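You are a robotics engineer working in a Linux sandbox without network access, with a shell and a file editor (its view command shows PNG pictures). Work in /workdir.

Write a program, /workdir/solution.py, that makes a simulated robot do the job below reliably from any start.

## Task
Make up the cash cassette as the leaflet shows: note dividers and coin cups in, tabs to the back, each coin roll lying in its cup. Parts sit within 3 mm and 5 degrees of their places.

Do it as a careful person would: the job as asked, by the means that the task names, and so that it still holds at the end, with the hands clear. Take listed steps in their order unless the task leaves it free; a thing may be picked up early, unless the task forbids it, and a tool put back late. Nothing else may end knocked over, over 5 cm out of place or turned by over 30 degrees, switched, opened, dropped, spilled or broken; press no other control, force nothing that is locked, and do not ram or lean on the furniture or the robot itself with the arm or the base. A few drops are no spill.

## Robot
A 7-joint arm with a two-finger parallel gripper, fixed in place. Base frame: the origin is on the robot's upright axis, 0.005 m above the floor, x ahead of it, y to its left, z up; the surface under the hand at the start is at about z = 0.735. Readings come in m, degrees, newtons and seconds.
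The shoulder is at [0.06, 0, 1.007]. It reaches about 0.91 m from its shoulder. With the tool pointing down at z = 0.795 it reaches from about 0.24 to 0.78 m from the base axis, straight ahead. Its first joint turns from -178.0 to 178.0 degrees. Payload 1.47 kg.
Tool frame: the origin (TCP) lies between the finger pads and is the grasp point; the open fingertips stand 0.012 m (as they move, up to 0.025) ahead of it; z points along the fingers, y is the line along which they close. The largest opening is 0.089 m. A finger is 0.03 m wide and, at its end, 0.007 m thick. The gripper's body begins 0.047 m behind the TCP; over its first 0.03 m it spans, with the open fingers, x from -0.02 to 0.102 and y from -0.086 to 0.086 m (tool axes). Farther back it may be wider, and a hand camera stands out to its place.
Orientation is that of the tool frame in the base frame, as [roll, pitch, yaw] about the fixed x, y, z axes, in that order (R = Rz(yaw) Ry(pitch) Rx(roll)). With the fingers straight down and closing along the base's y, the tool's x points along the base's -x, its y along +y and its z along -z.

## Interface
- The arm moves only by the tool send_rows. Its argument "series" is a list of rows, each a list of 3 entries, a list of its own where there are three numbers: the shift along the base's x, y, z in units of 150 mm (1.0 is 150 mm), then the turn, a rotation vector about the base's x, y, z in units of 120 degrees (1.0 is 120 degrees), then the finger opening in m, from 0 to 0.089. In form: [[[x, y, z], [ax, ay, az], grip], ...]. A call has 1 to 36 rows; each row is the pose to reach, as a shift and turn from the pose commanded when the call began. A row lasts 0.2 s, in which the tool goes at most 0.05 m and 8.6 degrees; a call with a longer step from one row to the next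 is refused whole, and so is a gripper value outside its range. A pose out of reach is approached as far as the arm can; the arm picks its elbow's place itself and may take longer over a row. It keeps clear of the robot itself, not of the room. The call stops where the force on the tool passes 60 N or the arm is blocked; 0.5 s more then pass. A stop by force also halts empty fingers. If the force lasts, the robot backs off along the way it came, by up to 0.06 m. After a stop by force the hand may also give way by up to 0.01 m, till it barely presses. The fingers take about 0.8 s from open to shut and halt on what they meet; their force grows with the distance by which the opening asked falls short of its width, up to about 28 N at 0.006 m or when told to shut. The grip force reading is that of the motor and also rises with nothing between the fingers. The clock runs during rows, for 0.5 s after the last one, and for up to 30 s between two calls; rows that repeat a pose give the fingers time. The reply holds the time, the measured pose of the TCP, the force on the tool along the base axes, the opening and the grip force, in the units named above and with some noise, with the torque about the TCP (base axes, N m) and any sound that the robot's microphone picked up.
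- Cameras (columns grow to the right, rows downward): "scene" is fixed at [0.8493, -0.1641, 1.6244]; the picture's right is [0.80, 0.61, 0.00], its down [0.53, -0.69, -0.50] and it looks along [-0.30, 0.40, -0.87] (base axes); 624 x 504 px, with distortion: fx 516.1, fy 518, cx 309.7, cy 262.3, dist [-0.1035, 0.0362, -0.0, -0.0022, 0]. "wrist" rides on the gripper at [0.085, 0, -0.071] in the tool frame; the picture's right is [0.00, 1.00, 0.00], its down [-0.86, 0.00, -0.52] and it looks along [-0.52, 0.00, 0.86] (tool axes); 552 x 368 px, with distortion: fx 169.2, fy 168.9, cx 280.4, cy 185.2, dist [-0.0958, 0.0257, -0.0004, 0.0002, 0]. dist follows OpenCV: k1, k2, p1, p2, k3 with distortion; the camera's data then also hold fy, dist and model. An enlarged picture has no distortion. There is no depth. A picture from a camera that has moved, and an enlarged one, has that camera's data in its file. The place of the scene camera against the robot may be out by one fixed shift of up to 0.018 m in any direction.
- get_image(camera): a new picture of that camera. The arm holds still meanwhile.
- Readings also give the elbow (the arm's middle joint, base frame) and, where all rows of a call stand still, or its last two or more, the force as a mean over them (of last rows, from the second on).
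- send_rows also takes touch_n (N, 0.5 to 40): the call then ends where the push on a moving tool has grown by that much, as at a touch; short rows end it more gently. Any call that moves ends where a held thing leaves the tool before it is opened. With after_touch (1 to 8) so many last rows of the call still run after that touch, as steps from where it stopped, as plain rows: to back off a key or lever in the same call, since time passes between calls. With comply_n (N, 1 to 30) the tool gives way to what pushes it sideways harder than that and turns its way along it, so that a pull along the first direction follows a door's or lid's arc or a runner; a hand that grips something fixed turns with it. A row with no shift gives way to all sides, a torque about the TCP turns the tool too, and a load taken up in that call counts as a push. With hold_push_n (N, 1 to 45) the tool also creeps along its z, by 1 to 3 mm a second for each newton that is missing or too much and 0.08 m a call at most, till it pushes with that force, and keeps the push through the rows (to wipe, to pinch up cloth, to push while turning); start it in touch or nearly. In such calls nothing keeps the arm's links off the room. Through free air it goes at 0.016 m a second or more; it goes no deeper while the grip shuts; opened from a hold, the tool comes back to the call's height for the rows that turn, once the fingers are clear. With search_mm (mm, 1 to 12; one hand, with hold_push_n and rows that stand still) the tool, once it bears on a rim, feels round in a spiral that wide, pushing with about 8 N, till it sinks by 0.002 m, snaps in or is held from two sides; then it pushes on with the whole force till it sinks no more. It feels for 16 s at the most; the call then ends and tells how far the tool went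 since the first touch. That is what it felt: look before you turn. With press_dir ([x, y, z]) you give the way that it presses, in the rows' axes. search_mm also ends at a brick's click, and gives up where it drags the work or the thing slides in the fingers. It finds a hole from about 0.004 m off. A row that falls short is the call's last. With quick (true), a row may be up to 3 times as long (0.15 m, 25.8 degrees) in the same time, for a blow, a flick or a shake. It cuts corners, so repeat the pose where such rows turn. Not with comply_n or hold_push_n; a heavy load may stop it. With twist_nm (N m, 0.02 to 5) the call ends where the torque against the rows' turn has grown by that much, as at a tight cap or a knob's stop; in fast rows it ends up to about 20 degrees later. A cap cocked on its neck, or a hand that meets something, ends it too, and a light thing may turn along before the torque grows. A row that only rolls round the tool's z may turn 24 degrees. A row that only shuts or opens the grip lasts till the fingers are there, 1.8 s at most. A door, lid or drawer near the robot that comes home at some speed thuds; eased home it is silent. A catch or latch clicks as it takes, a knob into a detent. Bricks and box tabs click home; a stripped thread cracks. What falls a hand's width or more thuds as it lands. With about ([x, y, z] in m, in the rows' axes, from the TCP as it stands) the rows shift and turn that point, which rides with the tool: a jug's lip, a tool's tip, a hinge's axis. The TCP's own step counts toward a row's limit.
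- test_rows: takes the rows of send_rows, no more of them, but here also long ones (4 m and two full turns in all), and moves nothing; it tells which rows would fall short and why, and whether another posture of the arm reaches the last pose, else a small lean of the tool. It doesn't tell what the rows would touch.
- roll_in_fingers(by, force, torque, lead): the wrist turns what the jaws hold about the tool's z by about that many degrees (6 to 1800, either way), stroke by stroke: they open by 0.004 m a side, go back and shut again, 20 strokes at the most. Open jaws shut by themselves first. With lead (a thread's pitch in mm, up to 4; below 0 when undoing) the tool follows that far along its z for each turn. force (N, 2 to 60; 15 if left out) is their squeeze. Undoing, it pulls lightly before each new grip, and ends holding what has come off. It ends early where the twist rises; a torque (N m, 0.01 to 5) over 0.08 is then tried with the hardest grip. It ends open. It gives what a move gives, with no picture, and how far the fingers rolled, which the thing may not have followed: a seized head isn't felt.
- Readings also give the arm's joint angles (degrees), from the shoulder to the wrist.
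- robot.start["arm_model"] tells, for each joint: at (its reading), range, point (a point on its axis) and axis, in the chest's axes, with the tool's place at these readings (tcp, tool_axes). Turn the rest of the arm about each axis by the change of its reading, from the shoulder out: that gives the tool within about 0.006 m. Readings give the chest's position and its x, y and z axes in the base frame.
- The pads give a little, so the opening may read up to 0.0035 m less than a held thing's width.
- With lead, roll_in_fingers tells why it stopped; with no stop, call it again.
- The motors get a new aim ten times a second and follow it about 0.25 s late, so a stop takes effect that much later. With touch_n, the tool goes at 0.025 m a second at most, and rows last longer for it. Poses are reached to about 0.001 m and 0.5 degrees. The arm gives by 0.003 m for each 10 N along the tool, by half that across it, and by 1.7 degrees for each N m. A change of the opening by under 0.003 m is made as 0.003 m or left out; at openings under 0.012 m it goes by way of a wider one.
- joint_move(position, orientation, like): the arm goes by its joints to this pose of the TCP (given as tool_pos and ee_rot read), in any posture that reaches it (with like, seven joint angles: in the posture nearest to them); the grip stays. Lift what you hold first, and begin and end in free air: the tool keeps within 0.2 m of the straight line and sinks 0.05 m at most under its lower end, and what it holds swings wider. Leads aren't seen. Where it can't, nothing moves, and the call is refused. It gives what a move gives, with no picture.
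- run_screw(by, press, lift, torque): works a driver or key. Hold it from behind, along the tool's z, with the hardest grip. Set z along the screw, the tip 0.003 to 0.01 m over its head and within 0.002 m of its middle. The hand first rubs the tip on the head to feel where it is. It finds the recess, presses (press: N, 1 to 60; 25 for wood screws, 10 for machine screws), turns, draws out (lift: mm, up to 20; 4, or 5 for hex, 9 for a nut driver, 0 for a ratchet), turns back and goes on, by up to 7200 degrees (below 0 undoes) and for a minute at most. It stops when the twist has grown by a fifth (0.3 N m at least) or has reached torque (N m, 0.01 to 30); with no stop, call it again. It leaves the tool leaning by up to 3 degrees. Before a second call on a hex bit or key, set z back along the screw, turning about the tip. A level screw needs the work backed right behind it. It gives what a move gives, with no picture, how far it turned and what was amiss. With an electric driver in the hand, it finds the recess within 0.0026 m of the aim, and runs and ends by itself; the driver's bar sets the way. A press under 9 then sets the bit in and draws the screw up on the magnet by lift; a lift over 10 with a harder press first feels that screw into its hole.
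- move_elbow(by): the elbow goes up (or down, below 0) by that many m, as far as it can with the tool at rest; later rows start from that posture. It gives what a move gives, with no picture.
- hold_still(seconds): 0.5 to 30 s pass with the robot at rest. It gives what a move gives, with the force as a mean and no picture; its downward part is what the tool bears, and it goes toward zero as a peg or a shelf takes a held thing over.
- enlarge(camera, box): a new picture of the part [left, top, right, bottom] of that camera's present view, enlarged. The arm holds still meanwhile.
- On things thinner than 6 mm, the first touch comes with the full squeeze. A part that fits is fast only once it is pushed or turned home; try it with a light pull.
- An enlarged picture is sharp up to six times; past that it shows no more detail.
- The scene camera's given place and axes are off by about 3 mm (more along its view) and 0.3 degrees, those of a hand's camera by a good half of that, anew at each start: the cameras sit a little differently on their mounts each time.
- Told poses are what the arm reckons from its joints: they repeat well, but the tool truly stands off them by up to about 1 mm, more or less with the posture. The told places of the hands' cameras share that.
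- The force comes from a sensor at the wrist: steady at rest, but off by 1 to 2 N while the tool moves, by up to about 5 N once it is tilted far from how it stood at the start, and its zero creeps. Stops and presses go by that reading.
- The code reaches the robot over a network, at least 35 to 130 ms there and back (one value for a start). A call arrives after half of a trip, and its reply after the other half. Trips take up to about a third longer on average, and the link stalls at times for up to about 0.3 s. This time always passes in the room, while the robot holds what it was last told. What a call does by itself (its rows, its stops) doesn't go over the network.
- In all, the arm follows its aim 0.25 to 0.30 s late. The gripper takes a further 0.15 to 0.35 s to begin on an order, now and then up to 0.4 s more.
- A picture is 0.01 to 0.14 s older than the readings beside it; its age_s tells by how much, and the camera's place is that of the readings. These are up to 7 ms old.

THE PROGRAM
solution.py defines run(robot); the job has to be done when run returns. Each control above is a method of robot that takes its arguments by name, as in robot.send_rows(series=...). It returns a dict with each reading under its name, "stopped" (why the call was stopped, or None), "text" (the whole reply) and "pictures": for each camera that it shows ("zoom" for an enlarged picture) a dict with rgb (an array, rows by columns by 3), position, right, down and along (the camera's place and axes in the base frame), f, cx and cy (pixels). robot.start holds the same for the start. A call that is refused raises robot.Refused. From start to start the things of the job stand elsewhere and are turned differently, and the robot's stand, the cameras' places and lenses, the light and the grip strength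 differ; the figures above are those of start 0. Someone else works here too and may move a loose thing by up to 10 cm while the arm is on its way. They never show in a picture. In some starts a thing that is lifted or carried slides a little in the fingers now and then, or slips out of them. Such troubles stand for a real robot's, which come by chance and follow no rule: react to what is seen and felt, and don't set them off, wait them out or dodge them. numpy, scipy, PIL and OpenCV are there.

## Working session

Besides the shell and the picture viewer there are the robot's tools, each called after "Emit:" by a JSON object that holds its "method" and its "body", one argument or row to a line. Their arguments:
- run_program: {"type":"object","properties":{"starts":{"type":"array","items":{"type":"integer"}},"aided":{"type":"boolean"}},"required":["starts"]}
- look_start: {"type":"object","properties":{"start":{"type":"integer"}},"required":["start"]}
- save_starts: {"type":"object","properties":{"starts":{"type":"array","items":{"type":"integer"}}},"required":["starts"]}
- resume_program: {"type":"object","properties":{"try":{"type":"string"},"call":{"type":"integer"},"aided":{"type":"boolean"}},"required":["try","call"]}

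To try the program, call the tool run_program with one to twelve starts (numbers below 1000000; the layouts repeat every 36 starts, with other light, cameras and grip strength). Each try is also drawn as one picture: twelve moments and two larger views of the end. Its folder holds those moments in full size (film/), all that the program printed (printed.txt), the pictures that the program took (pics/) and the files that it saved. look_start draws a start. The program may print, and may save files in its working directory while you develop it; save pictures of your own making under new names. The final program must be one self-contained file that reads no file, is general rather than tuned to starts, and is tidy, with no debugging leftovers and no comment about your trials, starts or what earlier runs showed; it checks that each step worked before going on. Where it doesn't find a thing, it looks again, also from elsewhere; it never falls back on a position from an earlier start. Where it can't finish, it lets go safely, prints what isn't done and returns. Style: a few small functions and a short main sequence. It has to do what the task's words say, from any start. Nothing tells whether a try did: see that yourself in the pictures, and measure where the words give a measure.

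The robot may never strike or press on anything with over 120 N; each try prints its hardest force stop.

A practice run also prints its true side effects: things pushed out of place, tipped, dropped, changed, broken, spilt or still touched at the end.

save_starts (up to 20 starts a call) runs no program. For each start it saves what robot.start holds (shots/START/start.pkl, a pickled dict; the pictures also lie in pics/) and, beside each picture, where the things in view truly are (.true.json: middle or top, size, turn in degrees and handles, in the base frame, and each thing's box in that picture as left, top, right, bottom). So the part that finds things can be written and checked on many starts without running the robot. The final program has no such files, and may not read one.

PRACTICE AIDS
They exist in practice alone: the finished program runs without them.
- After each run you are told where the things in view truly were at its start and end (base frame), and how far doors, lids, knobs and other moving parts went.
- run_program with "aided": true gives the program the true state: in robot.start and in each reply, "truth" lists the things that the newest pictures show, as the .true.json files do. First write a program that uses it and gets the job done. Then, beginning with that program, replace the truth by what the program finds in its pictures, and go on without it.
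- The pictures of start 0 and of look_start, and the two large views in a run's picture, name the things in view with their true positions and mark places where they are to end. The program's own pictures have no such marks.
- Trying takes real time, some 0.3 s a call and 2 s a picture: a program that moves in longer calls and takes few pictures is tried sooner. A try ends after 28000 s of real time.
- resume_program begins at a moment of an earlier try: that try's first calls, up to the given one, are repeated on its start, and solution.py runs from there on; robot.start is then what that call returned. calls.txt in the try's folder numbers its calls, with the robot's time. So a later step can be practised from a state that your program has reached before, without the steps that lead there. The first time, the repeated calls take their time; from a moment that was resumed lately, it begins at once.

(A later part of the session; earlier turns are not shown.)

```bash
cd /workdir && sed -n 1,480p main.py
```

```text
"""Make up the cash cassette: note dividers, then coin cups, then coin rolls.

Things are found by colour and measured by fitting their edges in the hand camera's pictures.
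Lengths are in mm, angles in degrees, poses are 4x4 matrices in the robot's base frame.
A thing's own axes are x to the right, y to the back and z up.
"""
import contextlib
import copy
import functools
import itertools
from dataclasses import dataclass

import cv2
import numpy as np
from numpy.linalg import inv, norm
from scipy.optimize import least_squares
from scipy.spatial.transform import Rotation

# Left to right as in the leaflet: name, colour, shade, roll diameter, roll length.
# The shade is the hue of a warm colour (yellow, orange, red) or the brightness of a plain one (grey, white).
COINS = [("2 euro", "purple", 0, 26.2, 56.0), ("1 euro", "warm", 45, 23.7, 59.3),
         ("50 cent", "green", 0, 24.7, 96.2), ("20 cent", "warm", 23, 22.7, 86.6),
         ("10 cent", "blue", 0, 20.2, 78.2), ("5 cent", "warm", 3, 21.7, 84.5),
         ("2 cent", "plain", 0.5, 19.2, 84.5), ("1 cent", "plain", 0.9, 16.7, 84.5)]
# Hue, its spread and the least saturation.
HUES = {"purple": (266, 26, 0.22), "warm": (21, 44, 0.47), "green": (126, 27, 0.25),
        "blue": (217, 22, 0.28), "teal": (176, 23, 0.25)}
SHOULDER = np.array([60.0, 0.0, 1007.0])
LONGEST_STRETCH = 645
CAMERA_TILT = 31
WIDE, NEAR = [80, 0, 480, 266], [115, 90, 445, 310]
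TABLE_GUESS = 740
CASSETTE_MIDDLE = 30
CLEAR_HEIGHT = 130
# Offsets from a seat, to the right and to the back, at which a part is tried in turn.
ON_MIDDLE_WALL = (0, -7)
NUDGES = [(0, 0), (0, 0), (-1.2, -0.8), (1.2, 0.8), (1.2, -0.8), (-1.2, 0.8)]
DIVIDER_NUDGES = [(0, -0.7), ON_MIDDLE_WALL, (0, -2), (0, -3.5), (0, 1.5), (1.3, -1), (-1.3, -1)]
# How freely a fit may shift (mm), turn (degrees) and resize (fraction) a thing.
RESTING = (20, 20, 0.1, 0.02, 0.02, 20, 0)
LOOSE = (20, 20, 5, 4, 4, 20, 0)
HELD = (5, 0.15, 5, 0.2, 5, 0.2, 0)
ACROSS = (0, 0.15, 0, 0.2, 0, 0.2, 0)
UNSIZED = (30, 30, 15, 0, 0, 20, 0.05)
# A turn and the two shifts across its axis, or all three shifts: a fit may jump in these before it settles.
ABOUT_X, ABOUT_Y, ABOUT_Z, SHIFTS = [1, 2, 3], [0, 2, 4], [0, 1, 5], [0, 1, 2]


class Trouble(Exception):
    """A step did not go as planned."""


class Hopeless(Trouble):
    """Trying again at once would not help."""


# ---------------------------------------------------------------- geometry

def shift(x=0.0, y=0.0, z=0.0):
    pose = np.eye(4)
    pose[:3, 3] = x, y, z
    return pose


def turn(x=0.0, y=0.0, z=0.0):
    pose = np.eye(4)
    pose[:3, :3] = Rotation.from_rotvec([x, y, z], degrees=True).as_matrix()
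    return pose


def resize(factor):
    return np.diag([factor, factor, factor, 1])


def at_height(pose, z):
    return shift(z=z - pose[2, 3]) @ pose


def apply(pose, points):
    return np.asarray(points) @ pose[:3, :3].T + pose[:3, 3]


def unit(vectors):
    return vectors / (norm(vectors, axis=-1, keepdims=True) + 1e-12)


def turn_between(a, b):
    return Rotation.from_matrix(b[:3, :3] @ a[:3, :3].T).as_rotvec(degrees=True)


def close_to(a, b, mm, degrees):
    return norm(a[:3, 3] - b[:3, 3]) < mm and norm(turn_between(a, b)) < degrees


def bearing(vector):
    return np.degrees(np.arctan2(vector[1], vector[0]))


def wrap(angle):
    return (angle + 180) % 360 - 180


def grid(*axes):
    return np.array(list(itertools.product(*axes)), float)


class Solid:
    """A set of oriented boxes."""

    def __init__(self, centres, axes, halves):
        self.centres, self.axes, self.halves = centres, axes, halves

    @staticmethod
    def of(spans, scale=1.0):
        spans = np.array(spans, float).reshape(-1, 3, 2) * scale
        return Solid(spans.mean(2), np.tile(np.eye(3), (len(spans), 1, 1)), np.ptp(spans, axis=2) / 2)

    @staticmethod
    def join(solids):
        return Solid(*map(np.concatenate, zip(*[(s.centres, s.axes, s.halves) for s in solids])))

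    def at(self, pose, grow=0.0):
        size = norm(pose[:3, 0])
        return Solid(apply(pose, self.centres), self.axes @ pose[:3, :3].T / size, self.halves * size + grow)

    def corners(self):
        return (self.centres[:, None] + grid(*[(-1, 1)] * 3) * self.halves[:, None] @ self.axes).reshape(-1, 3)

    def depth(self, points, eye):
        """Where the sight line to each point first meets a box: 0 is at the eye, 1 at the point."""
        away = self.centres - eye
        p, k = np.nonzero((away ** 2).sum(1) - (unit(points - eye) @ away.T) ** 2 < (self.halves ** 2).sum(1))
        middles = np.einsum("kij,kj->ki", self.axes, away)[k]
        rays = np.einsum("kij,kj->ki", self.axes[k], points[p] - eye) + 1e-9
        a, b = (middles - self.halves[k]) / rays, (middles + self.halves[k]) / rays
        enter, leave = np.minimum(a, b).max(1), np.maximum(a, b).min(1)
        met, first = (enter < leave) & (enter > 0), np.full(len(points), np.inf)
        np.minimum.at(first, p[met], enter[met])
        return first

    def gap(self, other, most=30.0):
        """Clearance to another solid along separating axes; negative where they overlap."""
        apart = other.centres - self.centres[:, None]
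        spans = [np.einsum("bi,bij->bj", s.halves, abs(s.axes)) for s in (self, other)]
        i, j = np.nonzero((abs(apart) - spans[0][:, None] - spans[1]).max(2) < most)
        a, b = self.axes[i], other.axes[j]
        axes = unit(np.concatenate([a, b, np.cross(a[:, :, None], b[:, None]).reshape(-1, 9, 3) + 1e-6], 1))
        gaps = (abs(axes @ apart[i, j, :, None]) - abs(axes @ a.transpose(0, 2, 1)) @ self.halves[i, :, None]
                - abs(axes @ b.transpose(0, 2, 1)) @ other.halves[j, :, None])
        return gaps.max(1).min(initial=most)


def least_lift(solids, obstacles, margin, heights):
    """The first of the heights at which all the solids clear the obstacles, or None."""
    moving = Solid.join(solids)
    return next((h for h in heights if moving.at(shift(z=h)).gap(obstacles, margin + 1) >= margin), None)


# ---------------------------------------------------------------- shapes

def chain(*points):
    return list(zip(points, points[1:]))


def outline(x0, x1, y0, y1, z):
    return chain((x0, y0, z), (x1, y0, z), (x1, y1, z), (x0, y1, z), (x0, y0, z))


def uprights(xs, ys, z0, z1):
    return [((x, y, z0), (x, y, z1)) for x in xs for y in ys]


class Shape:
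    """Boxes for contact and hiding, points on edges for measuring, the body's half size for finding,
    and the changes of pose after which it looks much the same."""

    def __init__(self, boxes, edges, half, scale, spacing=2.5, middle=0, lookalikes=()):
        self.solid, self.half = Solid.of(boxes, scale).at(shift(z=-middle * scale)), np.array(half) * scale
        self.lookalikes, samples = [np.eye(4), *lookalikes], []
        for a, b in (np.reshape(edges, (-1, 2, 3)) - [0, 0, middle]) * scale:
            count = max(1, int(norm(b - a) / spacing))
            samples += [(a + (b - a) * (k + 0.5) / count, unit(b - a)) for k in range(count)]
        self.points, self.directions = np.reshape(samples, (-1, 2, 3)).transpose(1, 0, 2)

    def edges(self, eye):
        """Edge points in sight of the eye and the edges' directions there, in the shape's own axes."""
        shown = self.solid.at(np.eye(4), -0.3).depth(self.points, eye) > 1
        return self.points[shown], self.directions[shown]

    def plus(self, other, pose):
        """This shape with another one fixed to it."""
        both = copy.copy(self)
        both.solid = Solid.join([self.solid, other.solid.at(pose)])
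        both.points = np.vstack([self.points, apply(pose, other.points[::2])])
        both.directions = np.vstack([self.directions, other.directions[::2] @ pose[:3, :3].T])
        return both

    def tidy(self, pose):
        return pose


class Roll(Shape):
    """A cylinder along y, whose outline depends on the viewpoint."""

    def __init__(self, diameter, length, scale):
        r, end = diameter / 2, length / 2
        boxes = [(-r, r, -end, end, -0.6 * r, 0.6 * r), (-0.6 * r, 0.6 * r, -end, end, -r, r)]
        super().__init__(boxes, [], (r, end, r), scale, lookalikes=[shift(y=-14), shift(y=14)])

    def edges(self, eye):
        r, end = self.half[:2]
        facing = np.arctan2(eye[2], eye[0])
        side = np.arccos(min(1.0, r / np.hypot(eye[0], eye[2])))
        sides = grid((facing - side, facing + side), np.linspace(2 - end, end - 2, 30))
        ends = grid(facing + side * np.linspace(-0.7, 0.7, 14), (0.4 - end, end - 0.4))
        ends[:, 0] += np.pi * (eye[1] * np.sign(ends[:, 1]) > end)
        angle, y = np.vstack([sides, ends]).T
        around = np.c_[-np.sin(angle), 0 * y, np.cos(angle)]
        around[:len(sides)] = 0, 1, 0
        return np.c_[r * np.cos(angle), y, r * np.sin(angle)], around

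    def tidy(self, pose):
        """The same pose, spun about the roll's axis so that z points up."""
        return pose @ turn(y=np.degrees(np.arctan2(pose[2, 0], pose[2, 2])))


def cassette_shape(scale):
    boxes = [(-210, 210, -97, 97, 0, 6), (-210, 210, 91, 97, 0, 55), (-210, 210, -97, -89, 0, 24.5),
             (-210, 210, 19, 25, 0, 24.5)]
    edges = outline(-210, 210, -97, 97, 1) + outline(-202, 202, 25, 91, 6)
    edges += outline(-202, 202, -89.7, 19, 24.7) + chain((-202, 25, 24.5), (202, 25, 24.5))
    edges += chain((-210, 25, 24.5), (-210, -97, 24.5), (210, -97, 24.5), (210, 25, 24.5))
    for x, y in ((210, 97), (202, 91)):
        edges += chain((-x, 25, 26), (-x, 25, 55), (-x, y, 55), (x, y, 55), (x, 25, 55), (x, 25, 26))
    for x in (-206, 206):
        boxes += [(x - 4, x + 4, -97, 25, 0, 24.5), (x - 4, x + 4, 25, 97, 0, 55)]
    for x in range(-153, 154, 51):
        boxes.append((x - 2, x + 2, -89, 19, 0, 18.5))
        edges += outline(x - 2, x + 2, -88, 18, 18.5)
    for x, y in grid((-106.9, -97.1, -4.9, 4.9, 97.1, 106.9), (30, 86)):
        boxes.append((x - 2.5, x + 2.5, y - 5, y + 5, 0, 24))
        edges += outline(x - 2.5, x + 2.5, y - 5, y + 5, 24)
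    lookalikes = [shift(x * scale) @ turn(z=side) for x, side in grid((0, -51, 51), (0, 180))[1:]]
    return Shape(boxes, edges, (210, 97, 0), scale, spacing=4.5, middle=CASSETTE_MIDDLE, lookalikes=lookalikes)


def cup_shape(scale):
    boxes = [(-23, 23, -53.5, 53.5, -15, -11), (-23, -20, -53.5, 53.5, -15, 15), (20, 23, -53.5, 53.5, -15, 15),
             (-23, 23, -53.5, -50.5, -15, 15), (-23, 23, 50.5, 53.5, -15, 15), (-18, 18, 50.5, 53.5, 14, 33)]
    edges = outline(-22.9, 22.9, -53.4, 53.4, 15) + outline(-20.1, 20.1, -50.6, 50.6, 15)
    edges += outline(-23, 23, -53.5, 53.5, -14) + outline(-17.8, 17.8, 50.6, 53.4, 32.8)
    edges += uprights((-23, 23), (-53.5, 53.5), -14, 15) + uprights((-18, 18), (50.6, 53.4), 15, 32)
    return Shape(boxes, edges, (23, 53.5, 15), scale, lookalikes=[turn(z=180)])


class Divider(Shape):
    """A plate with cut top corners and a bevelled foot."""

    def __init__(self, scale):
        profile = [(-32, -33), (-32, 26), (-23, 35), (23, 35), (32, 26), (32, -33)]
        boxes = [(-2, 2, -32, 32, -35, 26), (-2, 2, -27.5, 27.5, 0, 30.5), (-2, 2, -23, 23, 0, 35)]
        edges = [((-2, y, z), (2, y, z)) for y, z in profile[1:-1]] * 3 + [((0, -31, -35), (0, 31, -35))]
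        for x in (-2, 2):
            edges += chain(*[(x, y, z) for y, z in profile])
        super().__init__(boxes, edges, (2, 32, 35), scale, spacing=1.7)

    def tidy(self, pose):
        """The pose, made level if it lies nearly flat."""
        lean = np.degrees(np.cross(pose[:3, 0], [0, 0, np.copysign(1, pose[2, 0])]))
        return pose @ turn(*lean @ pose[:3, :3]) if norm(lean) < 3 else pose


def fingertip(opening):
    """How far the fingertips stand ahead of the TCP; they swing on 55 mm links."""
    return np.sqrt(55 ** 2 - (opening / 2 - 9) ** 2) - 30


def finger_shape(opening):
    """The fingers' outline as the hand camera sees it, in the tool's axes."""
    tip, edges = fingertip(opening), []
    for side in (-1, 1):
        pad, back, plate = side * (opening / 2 + np.array([0.3, 7, 13.4]))
        edges += [((15.8, back, tip - 4), (15.8, back, tip - 16)), ((15.2, pad, tip - 1.5), (15.2, back, tip - 1.5)),
                  ((12, pad, tip), (-12, pad, tip)), ((-15.8, pad, tip - 4), (-15.8, pad, tip - 30)),
                  ((9, plate, tip - 15), (9, plate, tip - 37))]
    return Shape([], edges, (0, 0, 0), 1.0, spacing=0.8)


@functools.cache
def hand_solid(opening):
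    """Fingers, links, body, camera and wrist, in the tool's axes."""
    boxes = [(-22, 22, -53, 53, -80, -47), (-38, 38, -53, 53, -200, -80),
             (66, 104, -15, 15, -95, -47), (-100, 100, -100, 100, -290, -200)]
    tip = fingertip(opening)
    finger = [(13, 0, 7, 4, 0), (16, 0, 7, 44, 3), (9.5, 7, 13.5, 44, 7), (15, 2, 22, 62, 42), (8, 2, 42, 100, 56)]
    for side, (x, y0, y1, z0, z1) in itertools.product((-1, 1), finger):
        boxes.append((-x, x, side * (opening / 2 + y0), side * (opening / 2 + y1), tip - z0, tip - z1))
    return Solid.of(boxes)


# ---------------------------------------------------------------- parts and their grasps

def pointing_down(tilt):
    """Tool axes with the fingers closing along x and leaning by tilt towards y, the camera on the y side."""
    return turn(x=tilt) @ turn(z=90) @ turn(x=180)


@dataclass(eq=False)
class Grasp:
    tool: np.ndarray
    width: float
    depth: float
    cost: float
    edge_on: bool = False


def pinches(edge, width, depth, offsets, best_tilt, cost, offset_cost=0.05, edge_on=False):
    """Grasps reaching depth below the y axis of the frame edge, at many tilts and from both sides."""
    grasps = []
    for side, tilt, offset in itertools.product((0, 180), (-45, -30, -15, 0, 15, 30, 38, 45, 52, 58, 66), offsets):
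        lean = np.radians(tilt)
        corner = 12 * abs(np.sin(lean)) + 4 - 4 * np.cos(lean)
        tip = shift(0, offset + np.clip(tilt / 4, -8, 8), corner - depth)
        tool = edge @ turn(z=side) @ tip @ pointing_down(tilt) @ shift(z=-fingertip(width))
        awkward = abs(tilt - best_tilt) / 15 + abs(offset) * offset_cost
        grasps.append(Grasp(tool, width, depth, cost + awkward, edge_on))
    return grasps


def cup_grasps(s):
    """Round the body, or by a side wall, the front wall or the tab."""
    along = np.array([0, -12, 12, -24, 24]) * s
    grasps = pinches(shift(z=15 * s), 46 * s, 10, along, 15, 2)
    for x in (-21.5 * s, 21.5 * s):
        grasps += pinches(shift(x, 0, 15 * s), 3 * s, 14 * s, along, 30, 0)
    grasps += pinches(shift(0, -52 * s, 15 * s) @ turn(z=90), 3 * s, 12, (0,), 0, 4)
    return grasps + pinches(shift(0, 52 * s, 33 * s) @ turn(z=90), 3 * s, 15 * s, (0, -8, 8), 0, 5)


def divider_grasps(s):
    """By the faces, best from the top; or by two opposite edges, for one that has fallen over."""
    grasps = pinches(shift(z=35 * s), 4 * s, 28, (0, -8, -16, -23), 30, 0, edge_on=True)
    for angle in (90, 180, 270):
        grasps += pinches(turn(x=angle) @ shift(z=33 * s), 4 * s, 26, (0, -14, 14), 30, 5, edge_on=True)
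    for face in (-90, 90):
        for depth, cost in ((7, 3), (3.2, 6)):
            grasps += pinches(turn(y=face) @ turn(z=90), 64 * s, depth, (0, -11, 11, -22, 22), 0, cost)
            grasps += pinches(turn(y=face), 70 * s, depth, (0, -9, 9, -18, 18), 0, cost + 1)
    return grasps


def roll_grasps(roll):
    """By the sides, or by the ends if it is short enough."""
    r, end = roll.half[:2]
    grasps = pinches(shift(z=r), 2 * r, r + 5.5, (0, -6, 6, -12, 12), 0, 0, offset_cost=0.3)
    return grasps + (pinches(shift(z=r) @ turn(z=90), 2 * end, r + 4, (0,), 0, 8) if end < 41 else [])


@dataclass(eq=False)
class Thing:
    """rest is its middle's height over the table, seats are its right poses in the cassette's axes, misses are
    the grasps that have failed on it, strokes the offsets from which it has been stroked towards its seat.
    Unless it is found, pose is only where it was last."""
    name: str
    colour: str
    shape: Shape
    rest: float
    seats: list = ()
    grasps: list = ()
    shade: float = 0
    misses: tuple = ()
    strokes: tuple = ()
    pose: np.ndarray = None
    found: bool = False

    def solid(self, grow=0.0):
        return self.shape.solid.at(self.pose, grow)

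    def resembles(self, other):
        return HUES.get(self.colour) == HUES.get(other.colour)


def make_parts(s):
    """The dividers, cups and rolls at scale s, each in the leaflet's order."""
    def seats(x, y, z, sides=(0, 180)):
        return [shift(x * s, y * s, (z - CASSETTE_MIDDLE) * s) @ turn(z=side) for side in sides]

    plate, cup = (Divider(s), 39 * s), (cup_shape(s), 15 * s)
    on_plate, on_cup, cups, rolls = divider_grasps(s), cup_grasps(s), [], []
    dividers = [Thing(f"note divider {k + 2}", "teal", *plate, seats(102 * k, 58, 41), on_plate) for k in (-1, 0, 1)]
    for k, (name, colour, shade, diameter, length) in enumerate(COINS):
        x, roll = 51 * (k - 3.5), Roll(diameter, length, s)
        cups.append(Thing(f"{name} cup", colour, *cup, seats(x, -35, 21, sides=(0,)), on_cup, shade))
        rolls.append(Thing(f"{name} roll", colour, roll, roll.half[0], seats(x, -35, 10 + diameter / 2),
                           roll_grasps(roll), shade))
    return dividers, cups, rolls


# ---------------------------------------------------------------- vision

def sample(image, pixels):
    """The image's values at these pixels, interpolated."""
    flat = pixels.reshape(-1, pixels.shape[-2], 2).astype(np.float32)
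    parts = [cv2.remap(image, flat[k:k + 30000], None, cv2.INTER_LINEAR, borderMode=cv2.BORDER_REPLICATE)
             for k in range(0, len(flat), 30000)]
    return np.concatenate(parts).reshape(pixels.shape[:-1] + image.shape[2:])


def ramp(values, low, high):
    return np.clip((values - low) / (high - low), 0, 1)


def camera_pose(picture):
    pose = shift(*np.array(picture["position"]) * 1000)
    pose[:3, :3] = Rotation.from_matrix(np.c_[picture["right"], picture["down"], picture["along"]]).as_matrix()
    return pose


class Light:
    """What grey looks like in the hand camera, and how saturated the table top is beside it."""

    def __init__(self):
        self.grey, self.table = np.ones(3, np.float32), 0.2

    def balance(self, view):
        brightness = view.rgb.max(2)
        self.grey = np.median(view.rgb[brightness <= np.percentile(brightness, 25)], axis=0) + 0.1

    def measure(self, view, cassette):
        inside = view.silhouette(cassette.solid())
        self.grey = np.median(view.rgb[inside], axis=0)
        table = np.median(view.rgb[view.silhouette(cassette.solid(120)) & ~inside], axis=0) / self.grey
        self.table = np.ptp(table) / table.max()


class View:
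    """An undistorted picture, its camera, and the hand as it stood."""

    def __init__(self, picture, camera, hand, light):
        self.rgb = cv2.GaussianBlur(picture["rgb"].astype(np.float32), (0, 0), 0.7)
        self.tone = np.log(self.rgb + 30)
        self.tone += 0.8 * (self.tone - self.tone.mean(2, keepdims=True))
        self.f, self.centre = picture["f"], np.array([picture["cx"], picture["cy"]])
        self.size, self.hand, self.light = np.array(self.rgb.shape[1::-1]), hand, light
        self.set_camera(camera)

    def set_camera(self, camera):
        self.camera, self.eye, self.axes = camera, camera[:3, 3], camera[:3, :3].T

    def project(self, points):
        local = (points - self.eye) @ self.axes.T
        return local[..., :2] / np.maximum(local[..., 2:], 1) * self.f + self.centre

    def at_height(self, pixels, z):
        rays = np.c_[(pixels - self.centre) / self.f, np.ones(len(pixels))] @ self.axes
        return self.eye + rays * (z - self.eye[2]) / np.minimum(rays[:, 2:], -1e-3)

    def shows(self, points, blockers):
        pixels = self.project(points)
        shown = ((pixels > 4) & (pixels < self.size - 5)).all(1)
        shown[shown] = Solid.join([self.hand, *blockers]).depth(points[shown], self.eye) > 1
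        return shown

    def hsv(self):
        hue, saturation, value = cv2.split(cv2.cvtColor(self.rgb / self.light.grey, cv2.COLOR_RGB2HSV))
        return np.array([wrap(hue), saturation, value / np.percentile(value[::4, ::4], 70)])

    def likeness(self, colour, pixels=None):
        """For these pixels or for all, from 0 to 1, how much each has this colour."""
        hue, saturation, value = self.hsv if pixels is None else self.hsv[:, pixels[:, 1], pixels[:, 0]]
        if colour in HUES:
            middle, spread, least = HUES[colour]
            return (ramp(abs(wrap(hue - middle)), spread, 0.7 * spread) * ramp(saturation, 0.8 * least, 1.1 * least)
                    * ramp(value, 0.06, 0.12))
        if colour == "black":
            return ramp(value, 0.68, 0.52) * ramp(saturation, 0.35, 0.25)
        return ramp(saturation / self.light.table, 0.8, 0.6) * ramp(value, 0.12, 0.22)

    def silhouette(self, solid):
```

```bash
cd /workdir && sed -n 481,930p main.py
```

```text
        mask = np.zeros(self.rgb.shape[:2], np.uint8)
        for corners in solid.corners().reshape(-1, 8, 3):
            if ((corners - self.eye) @ self.axes[2]).min() > 5:
                cv2.fillConvexPoly(mask, cv2.convexHull(self.project(corners).round().astype(np.int32)), 1)
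        return mask > 0

    def pixels_on(self, solid):
        """At most about a thousand pixels, spread evenly over the solid."""
        mask = self.silhouette(solid)
        stride = 1 + int(np.sqrt(mask.sum() / 1200))
        return np.argwhere(mask[::stride, ::stride])[:, ::-1] * stride

    def across_edges(self, points, directions, reach):
        """Contrast at whole pixels across each edge, and the pixels it crosses per mm that its point moves."""
        pixels = self.project(points)
        along = unit(self.project(points + 0.1 * directions) - pixels)
        across = along[:, ::-1] * [-1, 1]
        line = pixels[:, None] + across[:, None] * np.arange(-reach - 0.5, reach + 1)[:, None]
        line = np.clip([line + k * along[:, None] for k in (-1.5, 0, 1.5)], 0, self.size - 1)
        contrast = norm(np.diff(sample(self.tone, line).mean(0), axis=1), axis=2)
        inward = -((pixels - self.centre) * across).sum(1) / self.f
        depth = (points - self.eye) @ self.axes[2]
        return contrast, np.c_[across, inward] @ self.axes * (self.f / depth)[:, None]


def edge_evidence(shape, pose, views, blockers, axes, reach):
    """Contrast across the visible edges, and how they move with a shift, turn and resizing in these axes."""
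    contrasts, slopes = [np.zeros((0, 2 * reach + 1))], [np.zeros((0, 7))]
    for view in views:
        points, directions = shape.edges(apply(inv(pose), view.eye))
        points, directions = apply(pose, points), directions @ pose[:3, :3].T
        shown = view.shows(points, blockers)
        if shown.any():
            contrast, lever = view.across_edges(points[shown], directions[shown], reach)
            arm = points[shown] - pose[:3, 3]
            contrasts.append(contrast)
            slopes.append(np.c_[lever @ axes, np.radians(np.cross(arm, lever) @ axes), (lever * arm).sum(1)])
    return np.vstack(contrasts), np.vstack(slopes)


def best_jump(contrast, slopes, free):
    """The change of three pose values that lays the most edges on contrast."""
    reach = contrast.shape[1] // 2
    every = slice(None, None, 1 + len(slopes) // 300)
    steps = np.mgrid[(slice(-reach + 2, reach - 1),) * 3].reshape(3, -1).T
    jumps = steps / (abs(slopes[:, free]).max(0) + 1e-6)
    columns = np.clip(np.rint(slopes[every, free] @ jumps.T).astype(int) + reach, 0, 2 * reach)
    merit = np.take_along_axis((contrast / (contrast + 0.12))[every], columns, 1).mean(0)
    change = np.zeros(7)
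    change[free] = jumps[np.argmax(merit - 0.0005 * norm(steps, axis=1))]
    return change


def nearest_edges(contrast):
    """For each profile, the offset in pixels of the contrast peak near its middle, and its clearness."""
    offsets = np.arange(1, contrast.shape[1] - 1) - contrast.shape[1] // 2
    left, middle, right = contrast[:, :-2], contrast[:, 1:-1], contrast[:, 2:]
    peaks = middle * ((middle >= left) & (middle > right))
    pick = np.arange(len(peaks)), (np.sqrt(peaks) * np.exp(-offsets ** 2 / 6)).argmax(1)
    fine = 0.5 * (left - right)[pick] / np.minimum((left + right - 2 * middle)[pick], -1e-6)
    return offsets[pick[1]] + np.clip(fine, -1, 1), ramp(peaks[pick], 0.012, 0.05)


def fit(shape, pose, views, freedom, blockers=(), axes=np.eye(3), searches=()):
    """Lay the shape's edges on the pictures'. Returns the pose and the share of its edges that match."""
    freedom, total, support = np.array(freedom, float), np.zeros(7), 0.0
    for free in list(searches) + [None] * 6:
        contrast, slopes = edge_evidence(shape, pose, views, blockers, axes, 11 if free else 4)
        if len(contrast) < 25:
            return pose, 0.0
        if free:
            change = best_jump(contrast, slopes, free)
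        else:
            offsets, clear = nearest_edges(contrast)
            support = np.mean(clear * ramp(abs(offsets), 1.5, 0.7))
            weights = clear / (1 + offsets ** 2) ** 2 * min(1.0, 150 / len(clear))
            scaled = slopes * freedom
            step = np.linalg.solve(scaled.T * weights @ scaled + np.eye(7), scaled.T @ (weights * offsets) - total)
            total, change = total + step, step * freedom
        moved = turn(*axes @ change[3:6]) @ pose @ resize(1 + change[6])
        moved[:3, 3] = pose[:3, 3] + axes @ change[:3]
        pose = moved
    return pose, support


def reconcile(shape, pose, views, pivot):
    """The level pose, with a scale in it, and the camera's turn about the pivot on which all the views agree."""
    def model(values):
        return (pose @ shift(*values[:3]) @ turn(z=values[3]) @ resize(1 + values[4]),
                shift(*pivot) @ turn(*values[5:]) @ shift(*-pivot))

    def misfit(values):
        place, twist = model(values)
        errors = [200 * (unit(apply(inv(camera @ twist) @ place, points)) - rays) for camera, points, rays in sights]
        return np.concatenate([values / (20, 20, 20, 5, 0.05, 0.2, 0.2, 0.2), *errors], axis=None)

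    sights = []
    for view in views:
        seen, support = fit(shape, pose, [view], (20, 20, 10, 1, 1, 5, 0), axes=view.axes.T, searches=(ABOUT_Z, SHIFTS))
        points = shape.edges(apply(inv(seen), view.eye))[0][::25]
        points = points[view.shows(apply(seen, points), [])]
        if support > 0.8 and len(points) > 10:
            sights.append((view.camera, points, unit(apply(inv(view.camera) @ seen, points))))
    return model(least_squares(misfit, np.zeros(8), loss="soft_l1", x_scale="jac").x)


def prominence(thing, pose, views, others):
    """How much more of the thing's colour there is within its outline than just around it."""
    inside, around = [[0]], [[0] * 30]
    for view in views:
        pixels = view.pixels_on(thing.shape.solid.at(pose, 10))
        lines, colour = view.at_height(pixels, 0), view.likeness(thing.colour, pixels)
        own = thing.shape.solid.at(pose).depth(lines, view.eye)
        front = Solid.join([view.hand] + [other.solid() for other in others]).depth(lines, view.eye)
        alike = Solid.join([view.hand] + [other.solid(1) for other in others if other.resembles(thing)])
        inside.append(colour[own < front])
        around.append(colour[np.isinf(own) & np.isinf(alike.depth(lines, view.eye))])
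    return np.concatenate(inside).mean() - np.concatenate(around).mean()


def shade_of(thing, views):
    """The hue of a warm thing, or the brightness of a plain one."""
    values = []
    for view in views:
        pixels = view.pixels_on(thing.solid())
        pixels = pixels[(view.likeness(thing.colour, pixels) > 0.5) & view.shows(view.at_height(pixels, 0), [])]
        values.append(view.hsv[0 if thing.colour in HUES else 2, pixels[:, 1], pixels[:, 0]])
    return np.median(np.concatenate(values))


def roll_in_cup(shape, seat, view, room):
    """A roll's pose against its seat, where it shows as a brighter, lettered patch; None if the cup is empty."""
    def tones(points):
        return sample(view.tone, view.project(apply(seat, points)))

    def brightness(places, inset):
        x, y, z = (rim * [1 - inset / r, 1 - 1.5 * np.sign(inset) / end, 1]).T
        aside, along, skew = places.T[..., None]
        return tones(np.dstack([x + aside - np.radians(skew) * y, y + along, z + 0 * along])).max(2)

    def best_of(places):
        rise = [brightness(places, inner) - brightness(places, outer) for inner, outer in ((1.5, -1.5), (4, -0.5))]
        return places[np.tanh(2 * np.hstack(rise)).mean(1).argmax()]

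    r, end = shape.half[:2]
    unlettered = np.outer((-end, end), np.linspace(0.65, 0.95, 12)).ravel()
    rim = np.vstack([grid((-r, r), unlettered, (0,)), grid(np.linspace(-0.5, 0.5, 12) * r, (-end, end), (0.9 * r,))])
    x, y, _ = best_of(grid(np.arange(-8, 8, 0.25), np.arange(end - room, room - end, 0.25), (0,)))
    x, y, angle = best_of(grid(x + np.arange(-3, 3, 0.25), (y,), np.arange(-9, 9.5, 0.5)))
    top = [x, y, 0] + grid(np.linspace(-0.7, 0.7, 12) * r, np.linspace(-0.6, 0.6, 50) * end, (0.7 * r,))
    lettering = np.percentile(norm(tones(top + [0, 1, 0]) - tones(top - [0, 1, 0]), axis=1), 90)
    return shift(x, y) @ turn(z=angle) if lettering > 0.16 else None


def cover(shape, places, turns, view, likeness):
    """How well the shape fills a patch of its colour, for every place and turn."""
    inside = grid(*[np.linspace(-1, 1, 5)] * 2, (-0.5, 1)) * (0.95 * shape.half - 2)
    ring = grid(*[np.linspace(-1, 1, 7)] * 2, (0,))
    ring = ring[abs(ring).max(1) == 1] * (shape.half + 0.1 * shape.half.max() + 5)
    points = places[:, None, None] + np.vstack([inside, ring]) @ turns[:, :3, :3].transpose(0, 2, 1)
    values = sample(likeness, view.project(points))
    return values[..., :len(inside)].mean(2) - 0.8 * values[..., len(inside):].mean(2)


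def upright_guesses(shape, view, likeness, z, count=3):
    """The likeliest upright poses at height z and their merits, each a good way from the others."""
    stride = max(1, round(0.08 * shape.half.max() * view.f / (view.eye[2] - z)))
    places = view.at_height(np.argwhere(cv2.blur(likeness, (5, 5))[::stride, ::stride] > 0.3)[:, ::-1] * stride, z)
    places = places[(norm(places[:, :2], axis=1) > 300) & (norm(places[:, :2], axis=1) < 1100)]
    if not len(places):
        return []
    turns, found = np.array([turn(z=angle) for angle in range(0, 180, 10)]), []
    merit = np.vstack([cover(shape, places[k:k + 500], turns, view, likeness) for k in range(0, len(places), 500)])
    while len(found) < count and merit.max() > 0.15:
        i, j = np.unravel_index(merit.argmax(), merit.shape)
        found.append((shift(*places[i]) @ turns[j], merit[i, j]))
        merit[norm(places - places[i], axis=1) < 0.6 * shape.half.max()] = 0
    return found


def area_covered(half, places, turns, view, patch):
    """The patch summed over a box's outline, for each pair of place and turn."""
    face = grid(*[(-0.75, -0.25, 0.25, 0.75)] * 2, (-1, 1))
    points = np.vstack([np.roll(face, axis + 1, 1) for axis in range(3)]) * half
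    values = sample(patch, view.project(places[:, None] + points @ turns.transpose(0, 2, 1)))
    areas = abs(np.einsum("nij,ni->nj", turns, unit(view.eye - places))) / half
    return (values.reshape(len(places), 3, -1).mean(2) * areas).sum(1)


def tumbled_guesses(shape, views, patches, near, table):
    """Poses near a place, any way up, in which the body covers the most of the patches."""
    random, count = np.random.default_rng(0), 3000
    places, turns = np.tile(near, (count, 1)), Rotation.random(count, 0).as_matrix()
    for spread in np.geomspace(1, 0.05, 12):
        turns = Rotation.from_rotvec(random.normal(0, 0.35 * spread, (count, 3))).as_matrix() @ turns
        places = places + random.normal(0, 15 * spread, (count, 3))
        places[:, 2] = np.maximum(places[:, 2], table - 3 + abs(turns[:, 2]) @ shape.half)
        merit = sum(area_covered(shape.half, places, turns, *pair) for pair in zip(views, patches))
        best = np.argsort(-merit)[:count // 15].repeat(15)
        places, turns = places[best], turns[best]
    flips = [flip for flip in Rotation.create_group("O") if abs(abs(flip.apply(shape.half)) - shape.half).max() < 10]
    pose = shift(*places[0])
    pose[:3, :3] = turns[0]
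    return [pose @ turn(*flip.as_rotvec(degrees=True)) for flip in flips]


# ---------------------------------------------------------------- the arm

def heading(tool):
    """The tool's turn about the vertical, from the one that has the camera on the far side."""
    return wrap(bearing(tool[:3, 1]) - bearing(tool[:3, 3] - SHOULDER) + 90)


def stretch(tool):
    """About how far the wrist is from the shoulder."""
    along = tool[:3, 2]
    flange = tool[:3, 3] - 247 * along - SHOULDER
    return norm(flange - 76 * unit(flange - (flange @ along) * along))


def in_reach(tool, margin=0):
    return 230 + margin < stretch(tool) < LONGEST_STRETCH - margin and abs(heading(tool)) < 135 and tool[2, 2] < -0.35


def drawn_in(tool):
    """The pose, moved level towards the shoulder if it is too far out."""
    return shift(*unit((SHOULDER - tool[:3, 3])[:2]) * 1.1 * max(0, stretch(tool) - LONGEST_STRETCH)) @ tool


def between(a, b, step):
    """Poses on the straight way from a to b, turning the way round that keeps the wrist in its range."""
    start, end = a[:3, 3], b[:3, 3]
    spin = heading(b) - heading(a) + wrap(bearing(end - SHOULDER) - bearing(start - SHOULDER))
    lean = turn_between(a, turn(z=-spin) @ b)
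    count = int(max(norm(end - start) / step, (abs(spin) + norm(lean)) / 7.5)) + 1
    return [shift(*start + t * (end - start)) @ turn(z=t * spin) @ turn(*t * lean) @ shift(*-start) @ a
            for t in np.arange(1, count + 1) / count]


class Arm:
    """Moves the hand and takes pictures with its camera."""

    def __init__(self, robot):
        self.robot, self.correction, self.light = robot, np.eye(4), Light()
        self.read(robot.start)
        self.aim, self.opening = self.pose, min(self.width, 89)
        self.mount = inv(self.pose) @ camera_pose(robot.start["pictures"]["wrist"])

    def read(self, reply):
        self.pose = shift(*np.array(reply["tool_pos"]) * 1000)
        self.pose[:3, :3] = Rotation.from_euler("xyz", reply["ee_rot"], degrees=True).as_matrix()
        self.width, self.joints = reply["gripper_width"] * 1000, reply["joint angles"]

    def follow(self, poses, **options):
        """Go through the poses; False if the arm was stopped on the way."""
        for first in range(0, len(poses), 20):
            rows = [[((pose[:3, 3] - self.aim[:3, 3]) / 150).tolist(), (turn_between(self.aim, pose) / 120).tolist(),
                     self.opening / 1000] for pose in poses[first:first + 20]]
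            reply = self.robot.send_rows(series=rows, **options)
            self.read(reply)
            if reply["stopped"] or "out of reach" in reply["text"]:
                self.aim = self.pose
                return False
            self.aim = poses[first + len(rows) - 1]
        return True

    def way(self, goals, step):
        stops = [drawn_in(pose) for a, b in chain(self.aim, *goals) for pose in between(a, b, step) + [b]]
        return [pose for a, b in chain(self.aim, *stops) for pose in between(a, b, 48)]

    def move(self, *goals, step=40):
        if not self.follow(self.way(goals, step)) or not close_to(self.pose, self.aim, 5, 3):
            raise Trouble("the arm was stopped on its way")

    def rise_to(self, z):
        if self.aim[2, 3] < z - 1:
            self.follow(self.way([at_height(self.aim, z)], 25))

    def creep(self, goal, step=5, touch=6):
        """Go slowly and stop at a touch; returns how far from the goal it ended."""
        self.follow(between(self.aim, goal, step), touch_n=touch)
        return norm(self.aim[:3, 3] - goal[:3, 3])

    def twisted(self):
        return self.joints[5] < 0 or abs(self.joints[2]) > 35 or abs(self.joints[4]) > 90

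    def grip(self, opening):
        self.opening = min(opening, 89)
        self.follow([self.aim])

    def swing_to(self, tool):
        """Go by the joints to this pose, or a little above it, with the elbow up and the wrist in mid-range."""
        angles = Rotation.from_matrix(tool[:3, :3]).as_euler("xyz", degrees=True).tolist()
        like = [bearing(tool[:3, 3] - SHOULDER), -20, 0, 130, 0, 40, 0]
        for goal in (tool, shift(z=15) @ tool, shift(z=40) @ tool):
            with contextlib.suppress(self.robot.Refused):
                self.read(self.robot.joint_move(position=(goal[:3, 3] / 1000).tolist(), orientation=angles, like=like))
                self.aim = goal if close_to(self.pose, goal, 2, 1) else self.pose
                return
        raise Trouble("the arm finds no way to its working posture")

    def looking_down(self, eye):
        """The tool's pose that has the camera at this pose's origin, with its y axis up in the picture."""
        return eye @ pointing_down(CAMERA_TILT) @ shift(*-self.mount[:3, 3])

    def picture(self, box):
        picture = self.robot.enlarge(camera="wrist", box=box)["pictures"]["zoom"]
        self.pose = camera_pose(picture) @ inv(self.mount)
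        hand = hand_solid(round(self.width)).at(self.pose, 0.5)
        return View(picture, camera_pose(picture) @ self.correction, hand, self.light)

    def look_from(self, eye, box=WIDE):
        self.move(self.looking_down(eye))
        return self.picture(box)

    def calibrate(self, eyes):
        """Correct the camera's place on the hand by where it sees the fingers."""
        self.opening, clearest, offset = 40, 0.6, None
        for eye in eyes:
            view = self.look_from(eye, NEAR)
            view.hand = Solid.of([])
            seen, support = fit(finger_shape(self.width), self.pose, [view], (5, 5, 5, 0, 0, 0, 0),
                                axes=view.axes.T, searches=[SHIFTS] * 3)
            if support > clearest:
                clearest, offset = support, view.axes @ (self.pose - seen)[:3, 3]
            if support > 0.85:
                break
        if offset is None:
            raise Trouble("the hand camera does not show the fingers clearly")
        self.correction = shift(*offset)


# ---------------------------------------------------------------- the desk

def spot_cassette(view):
    """The best rough match for the cassette, whose pose has the scale in it."""
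    view.light.balance(view)
    best = Match(None)
    for scale in (0.93, 1.0, 1.07):
        shape = cassette_shape(scale)
        found = upright_guesses(shape, view, view.likeness("black"), TABLE_GUESS + CASSETTE_MIDDLE, 1)
        for (guess, _), change in itertools.product(found, shape.lookalikes):
            pose, support = fit(shape, guess @ change, [view], (30, 30, 0, 0, 0, 20, 0.05),
                                searches=(ABOUT_Z, [0, 1, 6], ABOUT_Z))
            best = max(best, Match(pose @ resize(scale), support, 1.0))
    return best


def seek_cassette(arm):
    """Look down where the scene camera is aimed, then to either side of that."""
    scene = camera_pose(arm.robot.start["pictures"]["scene"])
    middle = bearing(scene[:3, 3] + scene[:3, 2] * (TABLE_GUESS - scene[2, 3]) / scene[2, 2])
    best = Match(None)
    for aside in (0, 25, -25, 55, -55):
        arm.swing_to(arm.looking_down(turn(z=middle + aside - 90) @ shift(0, 480, TABLE_GUESS + 420)))
        best = max(best, spot_cassette(arm.picture(WIDE)))
        if best.support > 0.85:
            break
    if best.support < 0.7:
        raise Trouble("the cassette is not in sight")
    return best.pose


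def unscaled(pose):
    return pose @ np.diag([1 / norm(pose[:3, 0])] * 3 + [1])


def facing_out(place):
    """A level frame at this place whose y points away from the shoulder."""
    return shift(*place) @ turn(z=bearing(place - SHOULDER) - 90)


@dataclass
class Match:
    """A pose, the share of the thing's edges that are seen there, and how its colour stands out there."""
    pose: np.ndarray
    support: float = 0.0
    prominence: float = 0.0

    def merit(self):
        return self.support * self.prominence

    def __gt__(self, other):
        return self.merit() > other.merit()

    def fair(self):
        return self.support > 0.55 and self.prominence > 0.3

    def sure(self):
        return self.support > 0.75 and self.prominence > 0.4


class Desk:
    """Finds the things and keeps track of them."""

    def __init__(self, arm):
        self.arm = arm
        views = self.measure_cassette()
        self.dividers, self.cups, self.rolls = make_parts(self.scale)
        self.parts, self.cup_of = self.dividers + self.cups + self.rolls, dict(zip(self.rolls, self.cups))
        self.leaflet = self.middle @ shift(y=100 * self.scale) @ turn(x=-18)
        self.fixed = [Solid.of([(-260, 260, 0, 30, 0, 350)]).at(self.leaflet),
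                      Solid.of([(-900, 900, -400, 600, -50, -3)]).at(self.middle)]
        self.slots, self.rack = [], []
        for part in self.parts:
            part.pose = self.middle
        self.survey(self.dividers, views)
        found = [divider for divider in self.dividers if divider.found]
        self.slots = sorted((divider.pose for divider in found), key=lambda pose: norm(pose[:2, 3]))
        for divider, slot in zip(found, self.slots):
            divider.pose = slot
            self.rack.append(Solid.of([(-15, 15, -50, 50, 0, 16)], self.scale).at(at_height(slot, self.table)))
        self.survey(self.cups, views)
        self.survey(self.rolls, views)
        self.cup_places = [cup.pose for cup in self.cups if cup.found]

    def measure_cassette(self):
        """Find the cassette, and by it the camera's turn, the table's height, the scale and the light's colour."""
        rough, shape = seek_cassette(self.arm), cassette_shape(1.0)
        self.middle = unscaled(rough) @ shift(z=-CASSETTE_MIDDLE)
        self.arm.calibrate([self.middle @ shift(x, -90, 240) for x in (0, -150, 150)])
        views = self.overview()
        pose, _ = fit(shape, rough, views, UNSIZED, axes=self.middle[:3, :3], searches=([1, 2, 6], ABOUT_Z))
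        pose, twist = reconcile(shape, pose, views, pivot=apply(inv(self.arm.mount), (8, 0, 8)))
        self.arm.correction = self.arm.correction @ twist
        for view in views:
            view.set_camera(view.camera @ twist)
        self.scale, self.middle = norm(pose[:3, 0]), unscaled(pose @ shift(z=-CASSETTE_MIDDLE))
        self.table = self.middle[2, 3]
        self.cassette = Thing("cassette", "black", cassette_shape(self.scale), CASSETTE_MIDDLE * self.scale,
                              pose=unscaled(pose), found=True)
        self.arm.light.measure(views[3], self.cassette)
        return views

    def survey(self, parts, views):
        """Find the parts, long ones first, in the overview or else from close by; tell them apart by shade."""
        for part in sorted(parts, key=lambda part: -part.shape.half.max()):
            self.note(part, self.best_match(part, self.guesses(part, views), views, RESTING))
        for part in parts:
            if not part.found:
                self.search(part, views)
        for colour in ("warm", "plain"):
            group = [part for part in parts if part.colour == colour]
            seen = [(shade_of(part, views), part.pose) for part in group if part.found]
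            owners = min(itertools.permutations(group, len(seen)),
                         key=lambda order: sum((part.shade - shade) ** 2 for part, (shade, _) in zip(order, seen)))
            for part in group:
                part.found = part in owners
            for part, (_, pose) in zip(owners, seen):
                part.pose = at_height(pose, self.table + part.rest)
```

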